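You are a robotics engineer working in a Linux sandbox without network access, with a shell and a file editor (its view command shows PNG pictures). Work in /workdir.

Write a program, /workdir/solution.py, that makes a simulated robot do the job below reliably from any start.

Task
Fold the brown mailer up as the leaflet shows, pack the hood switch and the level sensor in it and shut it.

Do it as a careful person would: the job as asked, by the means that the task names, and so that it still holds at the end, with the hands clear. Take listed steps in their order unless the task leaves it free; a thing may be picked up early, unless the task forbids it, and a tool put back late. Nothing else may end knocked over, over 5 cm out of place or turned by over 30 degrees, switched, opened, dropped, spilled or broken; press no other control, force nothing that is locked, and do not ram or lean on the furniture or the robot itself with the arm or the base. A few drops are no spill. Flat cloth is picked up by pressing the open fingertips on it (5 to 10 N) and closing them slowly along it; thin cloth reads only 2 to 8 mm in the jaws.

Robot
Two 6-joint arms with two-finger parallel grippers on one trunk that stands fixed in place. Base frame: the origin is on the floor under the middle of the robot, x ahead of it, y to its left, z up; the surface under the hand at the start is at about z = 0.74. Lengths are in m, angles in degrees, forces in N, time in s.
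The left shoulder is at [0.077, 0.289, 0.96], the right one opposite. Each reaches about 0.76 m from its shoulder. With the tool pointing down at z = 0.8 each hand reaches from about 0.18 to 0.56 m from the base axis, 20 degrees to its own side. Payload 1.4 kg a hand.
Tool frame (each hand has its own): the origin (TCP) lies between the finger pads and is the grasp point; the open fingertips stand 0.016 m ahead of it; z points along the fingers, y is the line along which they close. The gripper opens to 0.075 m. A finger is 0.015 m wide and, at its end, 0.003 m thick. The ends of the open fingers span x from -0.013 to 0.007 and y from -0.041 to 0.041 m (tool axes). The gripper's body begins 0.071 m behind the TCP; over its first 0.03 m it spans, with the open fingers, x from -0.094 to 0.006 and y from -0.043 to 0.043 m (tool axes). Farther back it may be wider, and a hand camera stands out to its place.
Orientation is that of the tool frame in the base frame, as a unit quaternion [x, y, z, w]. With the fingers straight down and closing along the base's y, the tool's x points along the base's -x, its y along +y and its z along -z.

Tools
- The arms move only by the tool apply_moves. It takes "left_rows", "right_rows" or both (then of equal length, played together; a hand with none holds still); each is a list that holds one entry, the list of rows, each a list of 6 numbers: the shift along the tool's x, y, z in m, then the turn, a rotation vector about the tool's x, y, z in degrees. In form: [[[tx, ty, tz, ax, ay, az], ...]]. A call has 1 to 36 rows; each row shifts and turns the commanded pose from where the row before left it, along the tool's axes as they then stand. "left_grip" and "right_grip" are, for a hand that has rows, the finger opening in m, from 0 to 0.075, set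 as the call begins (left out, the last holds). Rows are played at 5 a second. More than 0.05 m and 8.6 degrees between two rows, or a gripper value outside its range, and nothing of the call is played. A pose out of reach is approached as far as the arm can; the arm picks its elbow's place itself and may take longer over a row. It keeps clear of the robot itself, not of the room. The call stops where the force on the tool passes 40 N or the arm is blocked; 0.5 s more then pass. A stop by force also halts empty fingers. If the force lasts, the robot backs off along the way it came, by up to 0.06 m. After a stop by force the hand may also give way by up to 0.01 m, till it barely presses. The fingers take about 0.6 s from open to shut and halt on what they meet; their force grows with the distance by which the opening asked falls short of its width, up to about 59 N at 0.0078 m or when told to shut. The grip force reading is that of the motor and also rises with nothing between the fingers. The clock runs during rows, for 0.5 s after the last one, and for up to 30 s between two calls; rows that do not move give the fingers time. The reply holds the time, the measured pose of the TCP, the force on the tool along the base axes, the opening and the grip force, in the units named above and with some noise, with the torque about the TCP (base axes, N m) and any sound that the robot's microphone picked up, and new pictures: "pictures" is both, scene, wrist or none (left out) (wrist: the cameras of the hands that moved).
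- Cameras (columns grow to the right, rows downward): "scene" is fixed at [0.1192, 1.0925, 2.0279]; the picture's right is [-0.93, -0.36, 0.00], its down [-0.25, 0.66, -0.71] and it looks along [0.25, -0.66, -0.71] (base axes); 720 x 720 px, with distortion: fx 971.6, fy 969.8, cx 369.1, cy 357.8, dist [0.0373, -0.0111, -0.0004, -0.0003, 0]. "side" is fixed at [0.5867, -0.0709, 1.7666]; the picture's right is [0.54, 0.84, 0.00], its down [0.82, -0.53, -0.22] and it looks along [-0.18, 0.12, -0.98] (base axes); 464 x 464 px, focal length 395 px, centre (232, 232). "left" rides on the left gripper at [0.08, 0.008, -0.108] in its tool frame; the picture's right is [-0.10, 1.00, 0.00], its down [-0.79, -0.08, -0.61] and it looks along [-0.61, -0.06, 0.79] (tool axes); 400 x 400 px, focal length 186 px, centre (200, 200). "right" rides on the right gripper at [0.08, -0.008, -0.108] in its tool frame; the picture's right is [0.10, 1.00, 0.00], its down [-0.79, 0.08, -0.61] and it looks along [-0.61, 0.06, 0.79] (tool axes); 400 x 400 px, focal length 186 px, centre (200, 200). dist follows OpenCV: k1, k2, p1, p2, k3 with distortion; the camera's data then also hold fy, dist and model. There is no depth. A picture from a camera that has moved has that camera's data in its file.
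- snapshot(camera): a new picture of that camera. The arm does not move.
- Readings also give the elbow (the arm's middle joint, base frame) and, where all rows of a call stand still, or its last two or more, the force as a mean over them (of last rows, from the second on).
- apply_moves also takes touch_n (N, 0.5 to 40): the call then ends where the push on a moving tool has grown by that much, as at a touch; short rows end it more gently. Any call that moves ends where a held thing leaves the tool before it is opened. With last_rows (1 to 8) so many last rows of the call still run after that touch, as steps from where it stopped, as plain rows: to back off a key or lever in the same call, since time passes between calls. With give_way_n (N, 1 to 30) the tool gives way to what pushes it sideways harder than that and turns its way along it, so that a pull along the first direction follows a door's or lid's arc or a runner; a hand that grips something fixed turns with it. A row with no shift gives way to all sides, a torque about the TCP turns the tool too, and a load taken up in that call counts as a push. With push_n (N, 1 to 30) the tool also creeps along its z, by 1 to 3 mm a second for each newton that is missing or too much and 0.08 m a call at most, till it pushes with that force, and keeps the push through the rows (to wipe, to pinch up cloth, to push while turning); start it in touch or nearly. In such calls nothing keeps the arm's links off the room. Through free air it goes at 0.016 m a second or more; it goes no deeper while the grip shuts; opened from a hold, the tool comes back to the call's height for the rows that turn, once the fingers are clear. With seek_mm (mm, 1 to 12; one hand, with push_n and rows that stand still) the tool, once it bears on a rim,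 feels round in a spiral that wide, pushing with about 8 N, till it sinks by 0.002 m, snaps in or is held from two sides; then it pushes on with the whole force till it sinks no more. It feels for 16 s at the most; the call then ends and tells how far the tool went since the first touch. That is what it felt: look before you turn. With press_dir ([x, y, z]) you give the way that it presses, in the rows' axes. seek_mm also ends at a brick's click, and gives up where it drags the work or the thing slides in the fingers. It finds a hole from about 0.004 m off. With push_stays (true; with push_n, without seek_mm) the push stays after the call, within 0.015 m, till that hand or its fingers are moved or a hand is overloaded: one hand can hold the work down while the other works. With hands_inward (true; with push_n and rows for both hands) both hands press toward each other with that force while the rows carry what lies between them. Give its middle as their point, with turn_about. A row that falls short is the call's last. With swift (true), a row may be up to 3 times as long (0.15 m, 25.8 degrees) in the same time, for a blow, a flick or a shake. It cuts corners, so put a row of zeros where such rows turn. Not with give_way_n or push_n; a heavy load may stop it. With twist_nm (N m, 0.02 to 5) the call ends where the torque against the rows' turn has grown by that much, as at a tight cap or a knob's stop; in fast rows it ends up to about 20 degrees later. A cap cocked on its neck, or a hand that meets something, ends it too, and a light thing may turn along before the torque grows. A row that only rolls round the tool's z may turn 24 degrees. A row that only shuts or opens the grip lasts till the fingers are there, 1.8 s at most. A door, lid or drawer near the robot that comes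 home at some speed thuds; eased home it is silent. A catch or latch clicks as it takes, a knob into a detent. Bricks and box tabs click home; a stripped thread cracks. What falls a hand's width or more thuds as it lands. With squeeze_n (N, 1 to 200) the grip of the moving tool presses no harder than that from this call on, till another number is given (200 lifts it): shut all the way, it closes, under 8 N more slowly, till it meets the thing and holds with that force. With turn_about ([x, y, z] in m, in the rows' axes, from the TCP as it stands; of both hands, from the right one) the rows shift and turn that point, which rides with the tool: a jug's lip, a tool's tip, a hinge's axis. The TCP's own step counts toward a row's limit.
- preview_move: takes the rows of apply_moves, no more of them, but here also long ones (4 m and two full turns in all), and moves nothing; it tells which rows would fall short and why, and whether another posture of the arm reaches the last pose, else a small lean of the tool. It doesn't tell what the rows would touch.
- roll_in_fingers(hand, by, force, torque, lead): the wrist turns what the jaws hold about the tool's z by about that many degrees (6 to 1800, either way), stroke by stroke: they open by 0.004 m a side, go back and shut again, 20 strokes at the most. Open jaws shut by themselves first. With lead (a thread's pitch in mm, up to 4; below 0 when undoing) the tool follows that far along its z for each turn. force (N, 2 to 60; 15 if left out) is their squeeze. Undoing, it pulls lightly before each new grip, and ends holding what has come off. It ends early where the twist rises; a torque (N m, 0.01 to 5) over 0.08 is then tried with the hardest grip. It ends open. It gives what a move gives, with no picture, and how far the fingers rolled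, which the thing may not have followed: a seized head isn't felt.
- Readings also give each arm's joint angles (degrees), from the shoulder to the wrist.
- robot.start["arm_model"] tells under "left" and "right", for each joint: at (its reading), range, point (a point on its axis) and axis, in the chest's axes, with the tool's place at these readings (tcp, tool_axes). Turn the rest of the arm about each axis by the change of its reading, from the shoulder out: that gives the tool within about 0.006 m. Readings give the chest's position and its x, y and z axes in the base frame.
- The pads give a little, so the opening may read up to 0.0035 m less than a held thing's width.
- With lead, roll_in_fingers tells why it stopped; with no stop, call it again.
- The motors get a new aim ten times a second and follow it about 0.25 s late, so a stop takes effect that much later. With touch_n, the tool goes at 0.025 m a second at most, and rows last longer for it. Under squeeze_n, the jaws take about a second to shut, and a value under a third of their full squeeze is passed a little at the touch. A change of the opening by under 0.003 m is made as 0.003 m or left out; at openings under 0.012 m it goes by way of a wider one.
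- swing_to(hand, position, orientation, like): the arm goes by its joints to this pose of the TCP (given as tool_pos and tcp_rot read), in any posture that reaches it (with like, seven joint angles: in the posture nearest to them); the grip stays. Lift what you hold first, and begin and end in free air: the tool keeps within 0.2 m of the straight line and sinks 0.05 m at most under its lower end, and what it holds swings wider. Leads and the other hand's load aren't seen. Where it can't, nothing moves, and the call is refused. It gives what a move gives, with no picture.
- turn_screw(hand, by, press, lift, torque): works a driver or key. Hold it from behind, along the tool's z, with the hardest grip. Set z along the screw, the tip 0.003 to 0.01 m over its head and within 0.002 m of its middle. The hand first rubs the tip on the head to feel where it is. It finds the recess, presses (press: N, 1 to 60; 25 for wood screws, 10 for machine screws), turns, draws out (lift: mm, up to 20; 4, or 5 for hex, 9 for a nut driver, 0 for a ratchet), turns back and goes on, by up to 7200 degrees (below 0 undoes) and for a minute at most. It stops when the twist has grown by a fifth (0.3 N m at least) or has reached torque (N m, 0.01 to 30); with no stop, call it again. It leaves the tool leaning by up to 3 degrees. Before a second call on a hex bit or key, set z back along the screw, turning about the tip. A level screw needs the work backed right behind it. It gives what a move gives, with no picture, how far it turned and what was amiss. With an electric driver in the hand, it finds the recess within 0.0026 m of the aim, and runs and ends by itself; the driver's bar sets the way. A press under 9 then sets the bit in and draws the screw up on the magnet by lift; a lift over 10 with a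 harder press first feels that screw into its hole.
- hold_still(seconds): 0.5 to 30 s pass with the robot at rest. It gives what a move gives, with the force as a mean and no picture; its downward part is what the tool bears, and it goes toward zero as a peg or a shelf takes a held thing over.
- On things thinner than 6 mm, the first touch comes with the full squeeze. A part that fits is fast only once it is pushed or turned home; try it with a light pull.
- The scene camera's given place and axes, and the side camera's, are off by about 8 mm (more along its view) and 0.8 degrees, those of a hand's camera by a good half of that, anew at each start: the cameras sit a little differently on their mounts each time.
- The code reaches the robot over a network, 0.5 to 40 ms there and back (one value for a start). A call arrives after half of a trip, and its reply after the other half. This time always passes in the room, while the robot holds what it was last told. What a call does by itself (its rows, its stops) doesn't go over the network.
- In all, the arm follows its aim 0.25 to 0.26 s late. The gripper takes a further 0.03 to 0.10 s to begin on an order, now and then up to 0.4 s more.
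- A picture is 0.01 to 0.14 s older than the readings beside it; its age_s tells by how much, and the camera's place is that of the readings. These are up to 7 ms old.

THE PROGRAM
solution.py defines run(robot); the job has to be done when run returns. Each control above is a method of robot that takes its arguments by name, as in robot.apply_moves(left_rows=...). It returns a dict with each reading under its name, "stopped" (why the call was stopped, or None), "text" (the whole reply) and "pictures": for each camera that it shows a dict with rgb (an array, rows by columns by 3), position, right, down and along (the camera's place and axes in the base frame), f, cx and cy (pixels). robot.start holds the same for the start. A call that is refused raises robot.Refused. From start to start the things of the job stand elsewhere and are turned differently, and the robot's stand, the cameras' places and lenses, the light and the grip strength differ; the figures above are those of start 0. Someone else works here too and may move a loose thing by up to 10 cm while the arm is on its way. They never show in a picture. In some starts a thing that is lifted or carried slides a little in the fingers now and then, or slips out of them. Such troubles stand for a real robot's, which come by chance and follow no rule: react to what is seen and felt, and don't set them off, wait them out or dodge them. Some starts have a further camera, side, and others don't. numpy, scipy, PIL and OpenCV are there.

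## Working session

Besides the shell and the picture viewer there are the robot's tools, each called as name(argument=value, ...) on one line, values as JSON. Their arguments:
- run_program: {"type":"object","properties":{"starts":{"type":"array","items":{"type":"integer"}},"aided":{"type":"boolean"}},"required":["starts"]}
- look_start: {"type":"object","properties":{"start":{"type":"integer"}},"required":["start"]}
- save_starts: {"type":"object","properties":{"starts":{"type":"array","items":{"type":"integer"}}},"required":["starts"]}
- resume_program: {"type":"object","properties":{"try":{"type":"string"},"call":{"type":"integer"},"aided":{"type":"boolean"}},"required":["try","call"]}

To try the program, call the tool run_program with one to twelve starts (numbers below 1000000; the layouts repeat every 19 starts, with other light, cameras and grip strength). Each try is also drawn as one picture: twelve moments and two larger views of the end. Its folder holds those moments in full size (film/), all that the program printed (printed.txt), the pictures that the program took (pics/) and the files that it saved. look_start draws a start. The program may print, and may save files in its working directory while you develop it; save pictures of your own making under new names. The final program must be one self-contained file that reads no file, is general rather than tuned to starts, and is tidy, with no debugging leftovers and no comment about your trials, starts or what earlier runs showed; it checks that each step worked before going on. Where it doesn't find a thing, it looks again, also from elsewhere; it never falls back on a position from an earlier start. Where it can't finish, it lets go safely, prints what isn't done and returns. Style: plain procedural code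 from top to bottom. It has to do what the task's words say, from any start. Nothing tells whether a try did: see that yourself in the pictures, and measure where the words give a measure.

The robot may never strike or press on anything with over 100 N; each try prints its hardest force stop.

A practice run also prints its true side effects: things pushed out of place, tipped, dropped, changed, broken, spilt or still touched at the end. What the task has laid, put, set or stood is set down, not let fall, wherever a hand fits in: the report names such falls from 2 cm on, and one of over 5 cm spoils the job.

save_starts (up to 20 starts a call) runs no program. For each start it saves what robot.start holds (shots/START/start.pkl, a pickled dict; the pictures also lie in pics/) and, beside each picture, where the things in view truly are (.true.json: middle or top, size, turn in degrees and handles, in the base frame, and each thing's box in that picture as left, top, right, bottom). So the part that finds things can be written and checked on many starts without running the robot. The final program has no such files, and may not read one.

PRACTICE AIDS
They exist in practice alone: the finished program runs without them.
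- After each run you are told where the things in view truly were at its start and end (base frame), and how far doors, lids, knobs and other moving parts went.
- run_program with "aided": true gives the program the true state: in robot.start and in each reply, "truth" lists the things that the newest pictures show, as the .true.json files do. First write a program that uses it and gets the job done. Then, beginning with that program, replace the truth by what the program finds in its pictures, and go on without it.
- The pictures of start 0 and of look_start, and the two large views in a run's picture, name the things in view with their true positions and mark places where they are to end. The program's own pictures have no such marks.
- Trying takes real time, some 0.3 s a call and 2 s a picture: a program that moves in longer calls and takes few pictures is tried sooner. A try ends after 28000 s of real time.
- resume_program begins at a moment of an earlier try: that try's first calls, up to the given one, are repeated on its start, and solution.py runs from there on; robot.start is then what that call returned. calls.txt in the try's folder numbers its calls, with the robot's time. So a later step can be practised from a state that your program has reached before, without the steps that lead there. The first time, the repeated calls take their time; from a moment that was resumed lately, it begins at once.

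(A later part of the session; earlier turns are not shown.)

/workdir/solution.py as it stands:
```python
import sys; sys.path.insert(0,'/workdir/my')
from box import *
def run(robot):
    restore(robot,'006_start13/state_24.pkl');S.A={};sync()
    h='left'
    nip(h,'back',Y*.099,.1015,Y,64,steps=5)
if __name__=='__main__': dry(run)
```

```bash
cd /workdir; ls; ls my runs; wc -l my/*.py solution.py; cat my/core.py
```

```text
my
pics
runs
shots
solution.py
start0
my:
__pycache__
a.png
an1.py
an2.py
an3.py
an4.py
an5.py
an6.py
an7.py
avg.npy
b.png
blank.py
box.py
cal.pkl
calib.py
cam.py
core.py
feas.py
geo1.py
lib.py
mont.py
plot.py
top.py
ws.py

runs:
002_start0
003_start13
004_start0
004_start13
004_start9
005_start0
005_start13
005_start4
006_start13
007_start13
008_start13
009_start13
010_start13
011_start13
012_start13
013_start13
014_start13
015_start13
016_start13
017_start13
    9 my/an1.py
   16 my/an2.py
   28 my/an3.py
   15 my/an4.py
   18 my/an5.py
   32 my/an6.py
   25 my/an7.py
   71 my/blank.py
  110 my/box.py
   64 my/calib.py
   21 my/cam.py
  150 my/core.py
   41 my/feas.py
   16 my/geo1.py
  128 my/lib.py
   12 my/mont.py
   19 my/plot.py
   15 my/top.py
    9 my/ws.py
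    7 solution.py
  806 total
import numpy as np, cv2, pickle, time, json
from types import SimpleNamespace
from scipy.spatial.transform import Rotation as Rot
from scipy.ndimage import map_coordinates
np.set_printoptions(precision=4,suppress=True,linewidth=170)
HANDS=('left','right'); SIDE={'left':1,'right':-1}
JOINTS=[0,1,3,4,5,6]
STIFF=np.array([80,80,80,10,10,10.])
PLAY=np.radians([0.15,0.09,0.02,0.09,0.09,0.08])
DOWN=np.diag([-1.,1,-1])
S=SimpleNamespace(dry=False,log=[])
class Stuck(Exception): pass
def pose(p=(0,0,0),R=None):
    T=np.eye(4);T[:3,3]=p
    if R is not None: T[:3,:3]=R
    return T
def inv(T):
    R=T[:3,:3].T;return pose(-R@T[:3,3],R)
def rv(v): return cv2.Rodrigues(np.asarray(v,float))[0]
def logR(R): return Rot.from_matrix(R).as_rotvec()
def rx(a): return rv([np.radians(a),0,0])
def ry(a): return rv([0,np.radians(a),0])
def rz(a): return rv([0,0,np.radians(a)])
def tf(T,P): return np.asarray(P)@T[:3,:3].T+T[:3,3]
def unit(v): return np.asarray(v,float)/np.linalg.norm(v)
def gap(A,B): return np.r_[A[:3,3]-B[:3,3],logR(A[:3,:3]@B[:3,:3].T)]
def diff(A,B): return gap(A,B)*np.r_[[1000]*3,[57.3]*3]
def between(A,B,n):
    w=logR(A[:3,:3].T@B[:3,:3])
    return [pose(A[:3,3]+(B[:3,3]-A[:3,3])*k/n,A[:3,:3]@rv(w*k/n)) for k in range(1,n+1)]
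def read_pose(r,h): return pose(r[h+'_tool_pos'],Rot.from_quat(r[h+'_tcp_rot']).as_matrix())
def read_arm(start,h):
    m=start['arm_model'][h];c=np.array(start['chest position'])
    ax=np.array(m['axis'])[JOINTS];ax/=np.linalg.norm(ax,axis=1)[:,None]
    K=np.array([np.cross(np.eye(3),a) for a in ax])
    return dict(q0=np.radians(np.array(m['at'])[JOINTS]),lim=np.radians(np.array(m['range'])[JOINTS]),pt=np.array(m['point'])[JOINTS]+c,ax=ax,K=K,K2=K@K,
       T0=pose(np.array(m['tcp'])+c,Rot.from_matrix(np.array(m['tool_axes']).T).as_matrix()))
def chain(h,q):
    A=S.arm[h];a=(q-A['q0'])[:,None,None];Rs=np.eye(3)+np.sin(a)*A['K']+(1-np.cos(a))*A['K2']
    R=np.eye(3);t=np.zeros(3);ps=np.empty((6,3));ax=np.empty((6,3))
    for i in range(6):
        ps[i]=R@A['pt'][i]+t;ax[i]=R@A['ax'][i];R=R@Rs[i];t=ps[i]-R@A['pt'][i]
    T=pose(t,R)@A['T0']
    return T,np.vstack([np.cross(ax,T[:3,3]-ps).T,ax.T]),ps
def fk(h,q): return chain(h,q)[0]
WEIGHT=np.r_[1,1,1,.2,.2,.2]
def ik(h,T,q=None):
    A=S.arm[h];q=np.radians([20,30,90,50,90,0.]) if q is None else q
    for _ in range(40):
        F,Jm,_p=chain(h,q)
        e=np.r_[T[:3,3]-F[:3,3],cv2.Rodrigues(T[:3,:3]@F[:3,:3].T)[0].ravel()]*WEIGHT
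        if np.linalg.norm(e)<2e-5: break
        Jm=Jm*WEIGHT[:,None]
        d=np.linalg.solve(Jm.T@Jm+2e-5*np.eye(6),Jm.T@e)
        q=np.clip(q+d*min(1,0.4/max(abs(d))),A['lim'][:,0],A['lim'][:,1])
    return q,np.linalg.norm(e)
def band(h,q):
    T,Jm,ps=chain(h,q);ax=Jm[3:].T;m=T[:3,3]-0.1*T[:3,2]-0.04*T[:3,0]
    lev=lambda j,p: ax[j,1]*(p-ps[j])[0]-ax[j,0]*(p-ps[j])[1]
    g2=0.9*lev(1,ps[2])+0.8*lev(1,ps[3])+1.2*lev(1,m);g3=0.8*lev(2,ps[3])+1.2*lev(2,m)
    w=[0.44,0.5+1.25*abs(g2),0.6+1.0*abs(g3),1.15+4*abs(lev(3,m)),1.03+4*abs(lev(4,m)),0.95]
    return np.radians(w),np.radians([0,-0.1-0.15*g2,-0.18,0,0,0])
def take(r):
    S.n+=1;S.r=r
    for h in HANDS:
        q=ik(h,read_pose(r,h),np.radians(np.array(r[h+'_joint angles'])[JOINTS]))[0]
        S.read[h]=q;S.lag[h]=ik(h,S.cmd[h],q)[0]-q
        w,o=band(h,q);S.slack[h]=-PLAY*np.clip((S.lag[h]-o)/w,-1,1)
    if 'truth' in r: S.truth.update({t['name'].replace('brown mailer ',''):dict(t,n=S.n) for t in r['truth']})
    if S.n>0: keep()
def keep():
    import os;os.makedirs('st',exist_ok=True)
    d={k:v for k,v in vars(S).items() if k not in('robot','log','dry')};d['r']={k:v for k,v in S.r.items() if k not in('pictures','truth')}
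    pickle.dump(d,open(f'st/{S.n}.pkl','wb'))
def joints(h): return S.read[h]+S.off[h]+S.slack[h]
def tool(h): return fk(h,joints(h))
def begin(robot):
    S.robot=robot;r=robot.start;S.n=-1;S.truth={}
    S.arm={h:read_arm(r,h) for h in HANDS};S.cmd={h:read_pose(r,h) for h in HANDS}
    S.off={h:np.zeros(6) for h in HANDS};S.read={};S.lag={};S.slack={};S.mount={};S.goal={}
    for h in HANDS: S.mount[h]=inv(read_pose(r,h))@cam_pose(r['pictures'][h])
    take(r)
def swing(h,T):
    r=S.robot.swing_to(hand=h,position=T[:3,3].tolist(),orientation=Rot.from_matrix(T[:3,:3]).as_quat().tolist());S.cmd[h]=T;take(r)
def to_row(A,B):
    D=inv(A)@B;return np.r_[D[:3,3],np.degrees(logR(D[:3,:3]))].tolist()
def play(P,**kw):
    if S.dry:
        for h in P:
            if h in S.goal: S.read[h]=ik(h,S.goal[h][0],joints(h))[0]-S.off[h];S.slack[h]=0*S.off[h]
            S.cmd[h]=P[h][-1]
            if h+'_grip' in kw: S.r[h+'_gripper_width']=kw[h+'_grip']
        return True
    N=max(len(v) for v in P.values());pics=kw.pop('pictures',None)
    P={h:v+[v[-1]]*(N-len(v)) for h,v in P.items()}
    for i in range(0,N,36):
        a=dict(kw)
        for h in P:
            seq=[S.cmd[h]]+P[h][i:i+36]
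            a[h+'_rows']=[[to_row(x,y) for x,y in zip(seq,seq[1:])]];S.cmd[h]=seq[-1]
        if pics and i+36>=N: a['pictures']=pics
        r=S.robot.apply_moves(**a)
        bad=r['stopped'] or 'out of reach' in r['text']
        if bad:
            print('STOPPED',S.n+1,r['stopped'],[l for l in r['text'].split('\n') if 'out of reach' in l])
            for h in P: S.cmd[h]=read_pose(r,h)
        take(r)
        if 'out of reach' in r['text']: raise Stuck('reach')
        for k in r:
            if 'sound' in k or 'heard' in k: print('SOUND',S.n,k,r[k])
        if bad: return False
    return True
def aims(h,way,step,turn):
    """way: poses, or (pose, force) pairs."""
    q=joints(h);cur=fk(h,q);w,o=band(h,q);f0=S.goal.get(h,(None,np.zeros(6)))[1];f0=np.r_[f0,np.zeros(6-len(f0))]
    d=np.clip((S.lag[h]-o-chain(h,q)[1].T@f0/STIFF)/w,-1,1);out=[];prev=S.cmd[h]
    for item in way:
        T,f=item if isinstance(item,tuple) else (item,np.zeros(6));f=np.r_[f,np.zeros(6-len(f))]
        e=diff(T,cur);m=max(1,int(np.ceil(max(np.linalg.norm(e[:3])/1000/step,np.linalg.norm(e[3:])/turn,np.linalg.norm(f-f0)/3))))
        for i,X in enumerate(between(cur,T,m)):
            b,err=ik(h,X,q)
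            if err>1e-3: raise Stuck('IK %s %.4f %s'%(h,err,np.degrees(b).round()))
            S.log.append((h,b,X))
            w,o=band(h,b);k=np.clip(abs(b-q)/np.radians(0.12),0,1);d=(1-k)*d+k*np.sign(b-q);q=b
            load=chain(h,b)[1].T@(f0+(f-f0)*(i+1)/m)/STIFF
            X=fk(h,b-S.off[h]+o+(w+PLAY)*d+load);e=diff(X,prev)
            out+=between(prev,X,int(max(np.linalg.norm(e[:3])/48,np.linalg.norm(e[3:])/8.4))+1);prev=X
        cur=T;f0=f
    S.goal[h]=(cur,f0)
    return out
def go(left=None,right=None,step=0.025,turn=6,rest=1,**kw):
    P={h:aims(h,t if isinstance(t,list) else [t],step,turn) for h,t in(('left',left),('right',right)) if t is not None}
    return play({h:v+[v[-1]]*rest for h,v in P.items()},**kw)
def grip(h,w,n=3,**kw): return play({h:[S.cmd[h]]*n},**{h+'_grip':w},**kw)
def cam_pose(p): return pose(p['position'],Rot.from_matrix(np.c_[p['right'],p['down'],p['along']]).as_matrix())
def snap(c):
    if S.dry: return
    r=S.robot.snapshot(camera=c);S.n+=1
    if 'truth' in r: S.truth.update({t['name'].replace('brown mailer ',''):dict(t,n=S.n) for t in r['truth']})
    p=dict(r['pictures'][c]);p['T']=tool(c)@S.mount[c] if c in HANDS else cam_pose(p)
    keep()
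    return p
def checkpoint(name=''):
    pickle.dump({k:v for k,v in vars(S).items() if k!='robot'},open(f'state_{S.n}.pkl','wb'));print('CHECKPOINT',S.n,name,'t',S.r['time_s'])
def restore(robot,f):
    vars(S).update(pickle.load(open('/workdir/runs/'+f,'rb')));S.robot=robot
SHORT={'front wall':'F','back wall':'B','left front ear':'lfe','right front ear':'rfe','left back ear':'lbe','right back ear':'rbe','left outer wall':'lo','left wall top':'lt','left inner wall':'li','right outer wall':'ro','right wall top':'rt','right inner wall':'ri','lid':'lid','left lid wing':'lw','right lid wing':'rw','tuck flap':'tuck'}
def angles():
    m=S.truth.get('brown mailer',{});
    return '#%d M%s,%s,t%s '%(S.n,[round(x*1000) for x in m.get('centre',[])],m.get('yaw'),m.get('tilt'))+' '.join('%s=%.0f%s'%(s,S.truth[k]['now'],'' if S.truth[k]['n']>=S.n else '?') for k,s in SHORT.items() if k in S.truth and abs(S.truth[k]['now'])>0.4)
```

```bash
cd /workdir; cat my/calib.py; cat my/box.py; cat solution.py
```

```text
from core import *
from blank import fitflat, tips_in_cam, tip_px
TIP=np.array([0.0063,0,0.0157])
def calibrate(M,views):
    """views: hand -> list of (q, picture, blank in camera)."""
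    prior=np.r_[np.radians([1,1,1,2,2,2.5]),[.005]*3,np.radians([.5]*3)];prior=np.r_[prior,prior,.03,.03,.002,.1]
    x=np.zeros(28);M0=M.copy();mount0=dict(S.mount)
    tips={}
    for h in HANDS:
        t=[tips_in_cam(p,p['rgb'].mean(2),mount0[h][1,:3],0.0796) for q,p,T in views[h]]
        tips[h]=np.median([a for a,e in t if e<0.0025],0)
    def res(x):
        M=pose(M0[:3,3]+x[24:27],rz(np.degrees(x[27]))@M0[:3,:3]);out=[x/prior];E=[]
        for i,h in enumerate(HANDS):
            y=x[12*i:12*i+12];X=mount0[h]@pose(y[6:9],rv(y[9:12]))
            for q,p,T in views[h]:
                e=gap(fk(h,q+y[:6]),M@inv(T)@inv(X));out.append(e/np.r_[[.0007]*3,[.003]*3]);E.append(e)
            out.append((tf(X,tips[h])-TIP)/0.0005)
        return np.concatenate(out),M,np.array(E)
    for it in range(4):
        r=res(x)[0];J=np.stack([(res(x+np.eye(28)[k]*1e-5)[0]-r)/1e-5 for k in range(28)],1)
        w=1/(1+(r/3)**2) if it>1 else np.ones(len(r))
        x=x-np.linalg.solve((J.T*w)@J,(J.T*w)@r)
    r,M,E=res(x)
    for i,h in enumerate(HANDS):
        y=x[12*i:12*i+12];S.off[h]=y[:6];S.mount[h]=mount0[h]@pose(y[6:9],rv(y[9:12]))
        print(h,'off',np.degrees(y[:6]).round(1),'cam',(y[6:9]*1000).round(1))
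    print('calib rms',(E.std(0)*np.r_[[1000]*3,[57.3]*3]).round(2),'M',M[:3,3],np.degrees(logR(M[:3,:3]))[2])
    return M
PARK={h:pose([0.3,SIDE[h]*0.36,0.93],DOWN) for h in HANDS}
def setup(robot):
    begin(robot)
    m=S.truth['brown mailer'];M=pose([*m['centre'][:2],0.7428],rz(m['yaw']+90))
    for h in HANDS: swing(h,PARK[h])
    views={}
    for h in HANDS:
        s=SIDE[h];views[h]=[]
        for p,az,le,ro in(([-.02,.10,.13],80,15,0),([-.02,.12,.09],45,15,-20),([0,.04,.1],60,5,20),([-.04,.0,.12],20,10,0),([0.0,.08,.1],0,10,-25)):
            T=pose(M[:3,3]+np.array(p)*[1,s,1],rz(-s*az)@ry(-le)@rx(s*ro)@DOWN)
            go(**{h:T},step=0.035,turn=7.5,rest=2);p=snap(h)
            B,k,e=fitflat(p,inv(p['T'])@M,(30,25,20,15,8,4,3,2,2))
            if k>100 and e<0.4: views[h].append((joints(h),p,B))
            else: print('bad view',k,e)
        go(**{h:PARK[h]},step=0.04,turn=8)
    S.M=calibrate(M,views);S.M[2,3]-=0.0028
    checkpoint('calibrated')
def at(p,R,tip=(0,0,0.016)):
    """Tool pose (base frame) with that tool point at p of the mailer frame."""
    return S.M@pose(np.asarray(p,float)-R@np.asarray(tip),R)
def where(h,tip=(0,0,0.016)): return (tf(inv(S.M)@tool(h),tip)*1000).round(1)

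def push(p,R,tip,f):
    """Pose with a force (mailer frame) that acts at that tool point."""
    T=at(p,R,tip);F=S.M[:3,:3]@np.asarray(f,float)
    return T,np.r_[F,np.cross(T[:3,:3]@np.asarray(tip),F)]
def state(h): return 'w%.1f f%.1f'%(S.r[h+'_gripper_width']*1000,S.r[h+'_gripper_force'])
def frame(y,z): y=unit(y);z=unit(z);return np.c_[np.cross(y,z),y,z]
def cs(a): return np.cos(np.radians(a)),np.sin(np.radians(a))
def wrench(T,F=(0,0,0),tip=(0,0,0),M=(0,0,0)):
    F=S.M[:3,:3]@np.asarray(F,float)
    return T,np.r_[F,np.cross(T[:3,:3]@np.asarray(tip,float),F)+S.M[:3,:3]@np.asarray(M,float)]
def true_M():
    m=S.truth['brown mailer'];return pose([*m['centre'][:2],S.M[2,3]],rz(m['yaw']+90))
def felt(h): return 'F%s M%s'%(np.round(S.r[h+'_contact_force'],1),np.round(S.r[h+'_moment'],2))
from calib import *
X,Y,Z=np.eye(3)
MID=0.0014
PANELS={'front':('base',-X,.049),'back':('base',X,.049),'lid':('back',X,.1042),'tuck':('lid',X,.198)}
for h,s in SIDE.items():
    PANELS.update({h+' front ear':('front',s*Y,.085),h+' back ear':('back',s*Y,.085),h+' wing':('lid',s*Y,.077),
      h+' outer':('base',s*Y,.0882),h+' top':(h+' outer',s*Y,.1432),h+' inner':(h+' top',s*Y,.1502)})
TRUE={'front':'front wall','back':'back wall','lid':'lid','tuck':'tuck flap'}
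for h in HANDS: TRUE.update({h+' front ear':h+' front ear',h+' back ear':h+' back ear',h+' wing':h+' lid wing',h+' outer':h+' outer wall',h+' top':h+' wall top',h+' inner':h+' inner wall'})
def panel(name,A):
    if name=='base': return np.eye(4)
    parent,d,r=PANELS[name];R=rv(np.cross(d,Z)*np.radians(A.get(name,0)));p=d*r+Z*MID
    return panel(parent,A)@pose(p-R@p,R)
def axis(name,A): return panel(name,A)[:3,:3]@np.cross(PANELS[name][1],Z)
def grasp(p,z,y,cam,tip=(0,0,.016)):
    R=frame(y,z)
    if R[:,0]@cam<0: R=R@rz(180)
    return pose(np.asarray(p,float)-R@np.asarray(tip),R)
def true_A(): return {k:S.truth[v]['now'] for k,v in TRUE.items() if v in S.truth}
def tips(h):
    w=S.r[h+'_gripper_width'];return '%s %s'%(where(h,(.004,-w/2,.016)),where(h,(.004,w/2,.016)))
def dry(run,M=None):
    S.dry=True;S.log=[]
    try: run(None)
    except Stuck as e: print('STUCK',e)
    for h in HANDS:
        Q=np.array([q for k,q,T in S.log if k==h])
        if len(Q): L=S.arm[h]['lim'];print(h,'margins',np.degrees(np.minimum(Q-L[:,0],L[:,1]-Q).min(0)).round())

CENTRE={'base':(0,0),'front':(-76.3,0),'back':(76.7,0),'lid':(151.4,0),'tuck':(222.8,0)}
for h,s in SIDE.items(): CENTRE.update({h+' front ear':(-75,106.1*s),h+' back ear':(75,106.1*s),h+' outer':(0,116*s),h+' top':(0,146.8*s),h+' inner':(0,176.8*s),h+' wing':(151.8,96.6*s)})
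def truth_pose(truth=None):
    truth=truth or S.truth;n=max(t['n'] for t in truth.values());A={k:truth[v]['now'] for k,v in TRUE.items() if v in truth};P=[];Q=[]
    for k,v in dict(TRUE,base='brown mailer').items():
        if v in truth and truth[v]['n']==n: P.append(tf(panel(k,A),np.r_[CENTRE[k],1.4]/1000)[:2]);Q.append(truth[v]['centre'][:2])
    P=np.array(P);Q=np.array(Q);p=P-P.mean(0);q=Q-Q.mean(0)
    a=np.degrees(np.arctan2((p[:,0]*q[:,1]-p[:,1]*q[:,0]).sum(),(p*q).sum()))
    return pose([*(Q.mean(0)-rz(a)[:2,:2]@P.mean(0)),.74],rz(a)),A
def sync():
    """Dev: take the mailer's state from the truth."""
    if S.dry: return
    T,A=truth_pose()
    if not hasattr(S,'bias'): S.bias=S.M@inv(T)
    S.M=S.bias@T;S.A=A
def about(p,w): R=rv(w);return pose(p-R@p,R)
def sh(v): return pose(np.asarray(v,float))
def straddle(h,name,side,edge,tilt,cam,lean,press=18,squeeze=12,c=.010,M=.2):
    parent,d,r=PANELS[name];k=np.cross(d,Z);a0=S.A.get(name,0)
    w=min(.075,c+(edge-r)*cs(a0)[0]+.005);p=d*(r-c)+np.asarray(side)+Z*.002
    G=grasp(p+d*w/2,-Z+np.asarray(tilt),d,cam,(.004,0,.016));tip=tf(inv(G),p)
    T=lambda a,dz=0: S.M@sh(Z*dz)@about(p,k*np.radians(a))@G
    go(**{h:T(-2,.03+(edge-r)*cs(a0)[1]),h+'_grip':w},step=.035,turn=8)
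    go(**{h:T(-2,.003)},step=.01)
    go(**{h:[wrench(T(-2,-.001),-2*Z,tip),wrench(T(-2,-.001),-press*Z,tip)]},step=.002);print('pressed',tips(h))
    grip(h,0.03,n=7,squeeze_n=squeeze);print(state(h),tips(h))
    for b in np.linspace(0,lean,9)[1:].reshape(4,2):
        go(**{h:[wrench(T(a),-press*Z,tip,k*M*min(1,a/25)) for a in b]},turn=8,rest=0);print(tips(h),state(h),angles().split(',t')[-1])
    snap(h)
    w=min(.075,S.r[h+'_gripper_width']+.008)
    grip(h,w,n=4,squeeze_n=200)
    go(**{h:[T(lean),S.M@sh((Z*cs(lean)[0]-d*cs(lean)[1])*.01)@inv(S.M)@T(lean),T(lean/2,.06)]});sync();print(angles())
    snap(h)
def fold(h,name,G,a0,a1,opening=.02,squeeze=25,M=.2,N=3,back=.05):
    T=lambda a,s=0: S.M@panel(name,dict(S.A,**{name:a}))@G@sh(-Z*s)
    k=axis(name,S.A)
    go(**{h:T(a0,back),h+'_grip':opening},step=.035,turn=8)
    go(**{h:T(a0)},step=.012);print('at',where(h),angles());snap(h)
    grip(h,0.0,n=7,squeeze_n=squeeze);print(state(h),felt(h),angles())
    for a in a1:
        go(**{h:[wrench(T(b),-N*Z,(0,0,.016),k*M) for b in np.linspace(a0,a,int(abs(a-a0)/6)+2)[1:]]},turn=6);a0=a
        print(a,'err',diff(tool(h),T(a)).round(1),state(h),felt(h),angles())
    snap(h);snap('scene')
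    return T
def nip(h,name,side,edge,cam,lean,t=0,press=8,squeeze=18,M=.3,steps=4,roll=-1.5):
    parent,d,r=PANELS[name];k=np.cross(d,Z);r+=.0033;c=.004
    w=c+edge-r+.004;p=d*(r-c)+np.asarray(side)+Z*.002
    G=grasp(p+d*w/2,-Z-unit(cam)*np.tan(np.radians(t)),d,cam,(.002,0,.016));tip=tf(inv(G),p)
    T=lambda a,dz=0: S.M@sh(Z*dz)@about(p,k*np.radians(a))@G
    go(**{h:T(roll,.03),h+'_grip':w},step=.035,turn=8,squeeze_n=200)
    go(**{h:T(roll,.003)},step=.01)
    go(**{h:[wrench(T(roll,-.001),-2*Z,tip),wrench(T(roll,-.001),-press*Z,tip)]},step=.002);print('pressed',tips(h))
    grip(h,0.03,n=7,squeeze_n=squeeze);print(state(h),tips(h))
    if not S.dry: w=S.r[h+'_gripper_width']
    p=p+d*(c+edge-r+.004-w)/2*[1,1,0];tip=tf(inv(G),p)
    for b in np.linspace(0,lean,2*steps+1)[1:].reshape(steps,2):
        go(**{h:[wrench(T(a),-press*Z,tip,k*M*min(1,a/25)) for a in b]},turn=8,rest=0);print(tips(h),state(h),felt(h),angles().split(',t')[-1])
    snap(h)
    grip(h,w+.01,n=4,squeeze_n=200)
    n=Z*cs(lean)[0]-d*cs(lean)[1]
    go(**{h:[T(lean),S.M@sh(n*.015)@inv(S.M)@T(lean),S.M@sh(-d*.03)@inv(S.M)@T(lean/2,.05)]});sync();print(angles())
    snap(h)
def hand_points(w):
    P=[]
    for s in(-1,1):
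        for d in(.012,.03,.05,.07,.087):
            for x in(.006,-.002-.75*d,-.002-.37*d):
                for y in(0,min(.003+.33*d,.024)): P.append([x,s*(w/2+y),.016-d])
    P+=[[x,y,z] for x in(-.094,-.044,.006) for y in(-.043,0,.043) for z in(-.071,-.10)]
    P+=[[x,y,z] for x in(.065,.1) for y in(-.022,.022) for z in(-.128,-.095)]+[[.035,0,-.125]]
    P+=[[-.044+.034*cs(a)[0],.034*cs(a)[1],z] for a in range(0,360,45) for z in(-.14,-.18,-.22)]
    return np.array(P)
def room(h,T,w,q=None):
    """Joint margin (degrees), clearance over the table and from the shelf (mm)."""
    q,e=ik(h,T,q);L=S.arm[h]['lim'];m=np.degrees(np.minimum(q-L[:,0],L[:,1]-q)).min() if e<5e-4 else -1000*e
    P=tf(T,hand_points(w));shelf=np.maximum(P[:,0]-.165,np.maximum(P[:,2]-.86,.79-P[:,2])).min()
    return np.array([m,(P[:,2].min()-.74)*1000,shelf*1000]),q
def along(h,poses,w):
    q=None;out=[]
    for T in poses: m,q=room(h,T,w,q);out.append(m)
    return np.min(out,0)
import sys; sys.path.insert(0,'/workdir/my')
from box import *
def run(robot):
    restore(robot,'006_start13/state_24.pkl');S.A={};sync()
    h='left'
    nip(h,'back',Y*.099,.1015,Y,64,steps=5)
if __name__=='__main__': dry(run)
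```

```bash
cd /workdir; cat my/blank.py my/cam.py my/feas.py my/mont.py my/top.py; ls runs/017_start13 runs/017_start13/*/ | head -60; ls start0/pics
```

```text
import sys; sys.path.insert(0,'/workdir/my')
from lib import *; from cam import *
from scipy.ndimage import map_coordinates
half=[(-93,0),(-94.5,5.5),(-98.5,9.5),(-104.2,11.3),(-104.2,85),(-102.3,85),(-101,105),(-86.5,130.3),(-56,130.3),(-52.3,127),(-52.3,85),(-50.3,85),(-50.3,144.5),(-46.2,144.5),(-43.5,204),(-9,204),(-8,207),(8,207),(9,204),(43.5,204),(46.2,144.5),(50.3,144.5),(50.3,85),(52.3,85),(52.3,127),(56,130.3),(86.5,130.3),(101,105),(102.3,85),(104.2,85),(107,78),(110.5,90),(118,101.5),(130,113),(147,123.5),(176,123.5),(191.5,78.3),(199.5,78),(199.5,73),(228,72.7),(238,69.7),(245,62.5),(247.7,52),(247.7,0)]
OUT=np.array(half+[(u,-v) for u,v in half[-2:0:-1]])/1000
def camT(p): return pose(p['position'],Rot.from_matrix(np.c_[p['right'],p['down'],p['along']]).as_matrix())
def pix(p,X):
    x=X[...,0]/X[...,2];y=X[...,1]/X[...,2]
    if p.get('dist') is not None:
        k1,k2,p1,p2,k3=p['dist']; r=x*x+y*y; s=1+k1*r+k2*r*r+k3*r**3
        x,y=x*s+2*p1*x*y+p2*(r+2*x*x), y*s+p1*(r+2*y*y)+2*p2*x*y
    return np.stack([p['f']*x+p['cx']-.5,p.get('fy',p['f'])*y+p['cy']-.5],-1)
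def tf(T,P): return P@T[:3,:3].T+T[:3,3]
def loadpic(f):
    p=json.load(open(f.replace('.png','.json')));p['rgb']=cv2.imread(f)[...,::-1].copy();return p
def brown(rgb):
    f=cv2.GaussianBlur(rgb.astype(np.float32),(0,0),0.6)+6
    return np.log(f[...,0]/f[...,1])+0.5*np.log(f[...,1]/f[...,2]),f.mean(2)
def samples(poly,ds=0.004):
    P=[];N=[]
    for a,b in zip(poly,np.roll(poly,-1,0)):
        L=np.linalg.norm(b-a)
        if L<0.008 or (abs(abs(a[0])-.051)<.002 and abs(abs(b[0])-.051)<.002 and 0): continue
        for t in np.linspace(0.002,L-0.002,max(1,int(L/ds))):
            p=a+(b-a)*t/L
            if abs(abs(p[0])-.051)<.002 and abs(p[1])<.131: continue
            P.append(p);N.append([-(b-a)[1]/L,(b-a)[0]/L])
    return np.array(P),np.array(N)
def fitflat(p,T,ranges=(25,15,8,4,3,2),th=0.0028):
    # T: blank in camera ; blank z=0 top face
    B,I=brown(p['rgb']);P,N=samples(OUT);h,w=I.shape
    for R in ranges:
        c=inv(T)[:3,3]
        z=np.where(((c[:2]-P)*N).sum(1)>0,-th,0)
        X=tf(T,np.c_[P,z]);q=pix(p,X);t=pix(p,tf(T,np.c_[P+np.c_[N[:,1],-N[:,0]]*1e-3,z]))-q;t/=np.linalg.norm(t,axis=1)[:,None]
        n=np.c_[-t[:,1],t[:,0]];n*=np.sign(((pix(p,tf(T,np.c_[P+N*1e-3,z]))-q)*n).sum(1))[:,None]
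        s=np.arange(-R-2,R+2.1,0.5);Q=q[:,None]+s[None,:,None]*n[:,None]
        b=map_coordinates(B,[Q[...,1],Q[...,0]],order=1,cval=np.nan);i=map_coordinates(I,[Q[...,1],Q[...,0]],order=1,cval=np.nan)
        if R>4: g=(b[:,:-8]-b[:,8:]);g[(i[:,8:]<70)]=0;thr=0.12
        else: g=(i[:,6:-2]-i[:,2:-6])/i[:,8:]*(i[:,8:]>70);thr=0.08
        g=np.nan_to_num(g);k=g.argmax(1);ar=np.arange(len(k));ok=(g.max(1)>thr)&(X[:,2]>0.02)&(k>0)&(k<g.shape[1]-1)
        k=np.clip(k,1,g.shape[1]-2);a_,b_,c_=g[ar,k-1],g[ar,k],g[ar,k+1]
        d=s[4:-4][k]+0.25*(a_-c_)/np.minimum(a_-2*b_+c_,-1e-9)
        Jm=np.stack([((pix(p,X+e*1e-5)-q)*n).sum(1)/1e-5 for e in np.eye(3)],1);Jm=np.c_[Jm,np.cross(X-T[:3,3],Jm)]
        x=np.zeros(6)
        for it in range(8):
            wt=ok/(1+((d-Jm@x)/(R/5))**2)
            x=np.linalg.solve((Jm.T*wt)@Jm+np.diag([1e3]*3+[1e2]*3)*R,(Jm.T*wt)@d)
        T=pose(T[:3,3]+x[:3],rv(x[3:])@T[:3,:3])
    res=(d-Jm@x)[ok]
    return T,ok.sum(),np.median(abs(res))
def Tblank(m): return pose([m['centre'][0],m['centre'][1],0.7428],rz(m['yaw']+90))
def rectify(p,T,res=0.0002,ur=(-.115,.26),vr=(-.215,.215)):
    us=np.arange(ur[1],ur[0],-res); vs=np.arange(vr[1],vr[0],-res)
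    P=np.stack([us[:,None]+0*vs,0*us[:,None]+vs,0*us[:,None]*vs],-1)
    q=pix(p,tf(T,P)).astype(np.float32)
    return cv2.remap(p['rgb'],q[...,0],q[...,1],cv2.INTER_CUBIC)
def tip_px(grey,side):
    # apex of the dark finger on that side of the picture
    x0=125 if side<0 else 225;K=4
    g=cv2.resize(grey[140:215,x0:x0+55].astype(np.float32),None,fx=K,fy=K,interpolation=cv2.INTER_CUBIC)
    dark=np.percentile(g,3);bright=np.median(g[:60])
    m=(g<(dark+bright)/2).astype(np.uint8)
    n,lab,st,_=cv2.connectedComponentsWithStats(m);k=1+np.argmax(st[1:,4]*(st[1:,1]+st[1:,3]==m.shape[0]))
    ys,xs=np.nonzero(lab==k);y0=ys.min();sel=ys<y0+5*K
    return np.array([x0+(xs[sel].mean()+.5)/K-.5,140+(ys[sel].mean()+.5)/K-.5-3]),bright/max(dark,1)
def ray(p,q): return np.array([(q[0]+.5-p['cx'])/p['f'],(q[1]+.5-p['cy'])/p['f'],1])
def tips_in_cam(p,grey,ydir,sep):
    a,b=[ray(p,tip_px(grey,s)[0]) for s in(-1,1)]
    t=np.linalg.lstsq(np.c_[-a,b],ydir*sep,rcond=None)[0]
    return (a*t[0]+b*t[1])/2,np.linalg.norm(b*t[1]-a*t[0]-ydir*sep)
import numpy as np, cv2, pickle, json, glob
def proj(p,P):
    P=np.asarray(P,float); d=P-np.asarray(p['position'])
    z=d@np.asarray(p['along']); x=d@np.asarray(p['right'])/z; y=d@np.asarray(p['down'])/z
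    if 'dist' in p and p['dist'] is not None:
        k1,k2,p1,p2,k3=p['dist']; r=x*x+y*y; s=1+k1*r+k2*r*r+k3*r**3
        x,y=x*s+2*p1*x*y+p2*(r+2*x*x), y*s+p1*(r+2*y*y)+2*p2*x*y
    return np.stack([p['f']*x+p['cx'],p.get('fy',p['f'])*y+p['cy']],-1)
def truth(s):
    T={}
    for f in glob.glob(f'/workdir/shots/{s}/pics/*.true.json'):
        for t in json.load(open(f))['things']: T[t['name']]=t
    return T
def start(s): return pickle.load(open(f'/workdir/shots/{s}/start.pkl','rb'))
def rect(p,c,yaw,ur,vr,res,z=0.743):
    # u: to lid, v: left ; picture up = u, picture left = v
    a=np.radians(yaw+90); U=np.array([np.cos(a),np.sin(a),0]); V=np.array([-np.sin(a),np.cos(a),0])
    us=np.arange(ur[1],ur[0],-res); vs=np.arange(vr[1],vr[0],-res)
    P=np.array([c[0],c[1],z])+us[:,None,None]*U+vs[None,:,None]*V
    q=proj(p,P).astype(np.float32)
    return cv2.remap(p['rgb'],q[...,0]-.5,q[...,1]-.5,cv2.INTER_CUBIC)
import sys; sys.path.insert(0,'/workdir/my')
from calib import *
import cam
st=cam.start(13);S.arm={h:read_arm(st,h) for h in HANDS}
def hand_pts(w):
    P=[]
    for s in(-1,1):
        for d in(0,.02,.05,.087):
            for x in(.006,.006-.008-.75*d):
                for y in(0,min(.003+.33*d,.021)): P.append([x,s*(w/2+y),.016-d])
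    P+=[[x,y,z] for x in(-.094,.006) for y in(-.043,.043) for z in(-.071,-.10)]
    P+=[[.08+x,y,-.108+z] for x in(-.015,.02) for y in(-.025,.025) for z in(-.02,.015)]
    P+=[[-.044+x,y,z] for x in(-.035,.035) for y in(-.035,.035) for z in(-.15,-.2)]
    return np.array(P)
def margin(h,T,q=None):
    q,e=ik(h,T,q)
    if e>5e-4: return -100*e*10,q
    L=S.arm[h]['lim'];return np.degrees(np.minimum(q-L[:,0],L[:,1]-q)).min(),q
def frame(y,z): y=unit(y);z=unit(z);return np.c_[np.cross(y,z),y,z]
if __name__=='__main__':
    print(np.degrees(S.arm['left']['lim']).round())
    for name,hu,sg in(('front',-.049,-1),('back',.049,1)):
      for kind,angs in(('straddle',(0,20,42)),('pinch',(48,85,120))):
        for x in(.27,.33,.39):
            S.M=pose([x,0,.74]);out=[]
            for h in('left',):
                for v in ((.06,0,-.06) if name=='front' else (.093,-.093) if kind=='straddle' else (.07,)):
                    for fl in(1,-1):
                        ok=[]
                        for t in range(-60,61,15):
                            m=[];q=None
                            for a in angs:
                                c,s=np.cos(np.radians(a)),np.sin(np.radians(a));d=np.array([sg*c,0,s]);n=np.array([-sg*s,0,c]);e=np.array([0,-1.,0])
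                                ct,st_=np.cos(np.radians(t)),np.sin(np.radians(t))
                                if kind=='straddle': R=frame(fl*d,-n*ct+e*st_);w=.058;T=at(np.array([hu,v,.002])+d*.027,R)
                                else: R=frame(fl*n,-d*ct+e*st_);w=.003;T=at(np.array([hu,v,.002])+d*.025,R)
                                mm,q=margin(h,T,q);P=tf(T,hand_pts(w));z=P[hand_pts(w)[:,2]<0,2].min()-.74
                                m.append(mm if z>.004 else -9)
                            if min(m)>1: ok.append('%d:%.0f'%(t,min(m)))
                        if ok: out.append('v%.2f %s[%s]'%(v,'camL' if (R[1,0]>0) else 'camR',' '.join(ok)))
            print(name,kind,x,' | '.join(out))
import sys,cv2,numpy as np
def mont(files,out,cols,size):
    ims=[]
    for f in files:
        im=cv2.imread(f) if isinstance(f,str) else f
        im=cv2.resize(im,(size,size),interpolation=cv2.INTER_AREA if im.shape[0]>size else cv2.INTER_CUBIC)
        if isinstance(f,str): cv2.putText(im,f[-32:],(3,14),0,0.45,(0,255,255),1)
        ims.append(im)
    while len(ims)%cols: ims.append(np.zeros_like(ims[0]))
    cv2.imwrite(out,np.vstack([np.hstack(ims[i:i+cols]) for i in range(0,len(ims),cols)]))
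if __name__=='__main__':
    mont(sys.argv[4:],sys.argv[1],int(sys.argv[2]),int(sys.argv[3]))
import sys; sys.path.insert(0,'/workdir/my')
from cam import *
ims=[]
for s in range(19):
    st=start(s);T=truth(s);res=0.003
    xs=np.arange(.9,0,-res);ys=np.arange(.55,-.55,-res)
    P=np.stack([xs[:,None]+0*ys,0*xs[:,None]+ys,.742+0*xs[:,None]*ys],-1)
    p=st['pictures']['side'];q=proj(p,P).astype(np.float32)
    im=cv2.remap(p['rgb'],q[...,0]-.5,q[...,1]-.5,cv2.INTER_CUBIC)[...,::-1].copy()
    f=lambda x,y:(int((.55-y)/res),int((.9-x)/res))
    for y in(.3,-.3): cv2.circle(im,f(.06,y),int(.49/res),(0,255,0),1)
    m=T['brown mailer'];cv2.putText(im,'%d (%.2f,%.2f) %d'%(s,*m['centre'][:2],m['yaw']+90),(3,15),0,.5,(0,255,255),2)
    ims.append(im)
ims.append(ims[0]*0)
cv2.imwrite('/workdir/my/a.png',np.vstack([np.hstack(ims[i:i+4]) for i in range(0,20,4)]))
runs/017_start13:
calls.txt
film
film.png
pics
printed.txt
solution.py
st

runs/017_start13/film/:
00_29s.png
01_29s.png
02_35s.png
03_35s.png
04_35s.png
05_45s.png
06_45s.png
07_50s.png
08_50s.png
09_50s.png
10_55s.png
11_55s.png

runs/017_start13/pics/:
043_left.json
043_left.png
046_left.json
046_left.png

runs/017_start13/st/:
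25.pkl
26.pkl
27.pkl
28.pkl
29.pkl
30.pkl
31.pkl
32.pkl
33.pkl
34.pkl
35.pkl
36.pkl
37.pkl
000_left.json
000_left.png
000_right.json
000_right.png
000_scene.json
000_scene.png
000_side.json
000_side.png
```

View /workdir/start0/pics/000_scene.png

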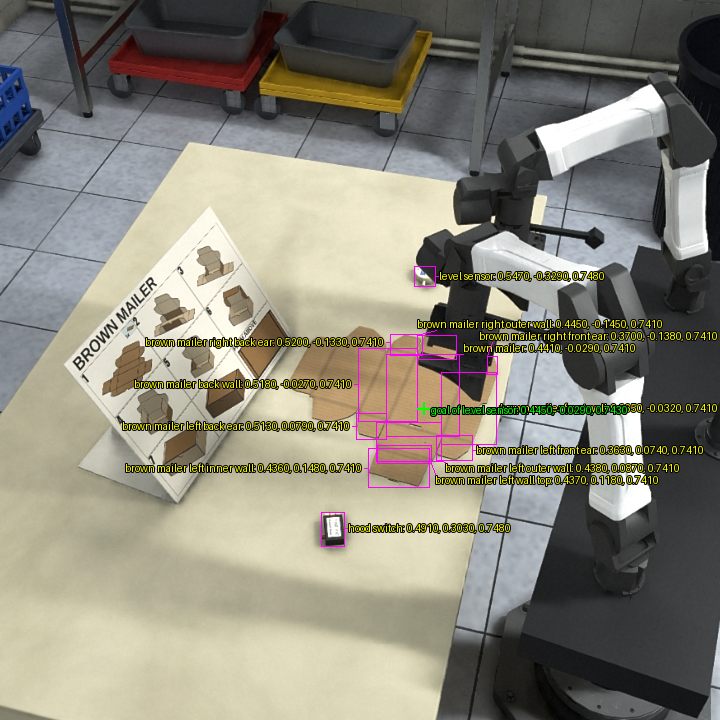

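```bash
cd /workdir; python my/top.py; cat runs/017_start13/printed.txt | tail -20
```

```text
pressed [ 48.2 100.5   1.9] [105.1 100.3   0.3]
w50.8 f14.3 [ 49.7 100.7   1.7] [100.5 100.9  -0. ]
[ 56.1 100.9   3.1] [ 88.4 101.1  10.3] w33.1 f0.0 F[ 5.1 -5.3  2.7] M[ 0.13  0.27 -0.06] 0 lbe=1 lid=-0
[ 57.  100.6   3.2] [ 84.2 100.6  15.7] w29.9 f0.0 F[ 4.1 -3.9  2.2] M[ 0.06  0.26 -0.14] 0 lid=-0
[ 55.3 100.7   3.9] [ 79.1 100.6  21.9] w29.9 f0.0 F[ 5.  -3.5  1.8] M[-0.01  0.16  0.02] 0 
[ 53.4 100.3   3.5] [ 72.4 100.2  26.1] w29.5 f0.1 F[ 1.6 -0.6  8.9] M[-0.03  0.13  0.01] 0 
[ 52.9 101.    3.6] [ 67.3 100.9  29.3] w29.5 f0.1 F[ 1.1 -0.7  7.9] M[-0.03  0.04 -0.05] 0 
#36 M[337, -36, 742],-93.0,t0 
```

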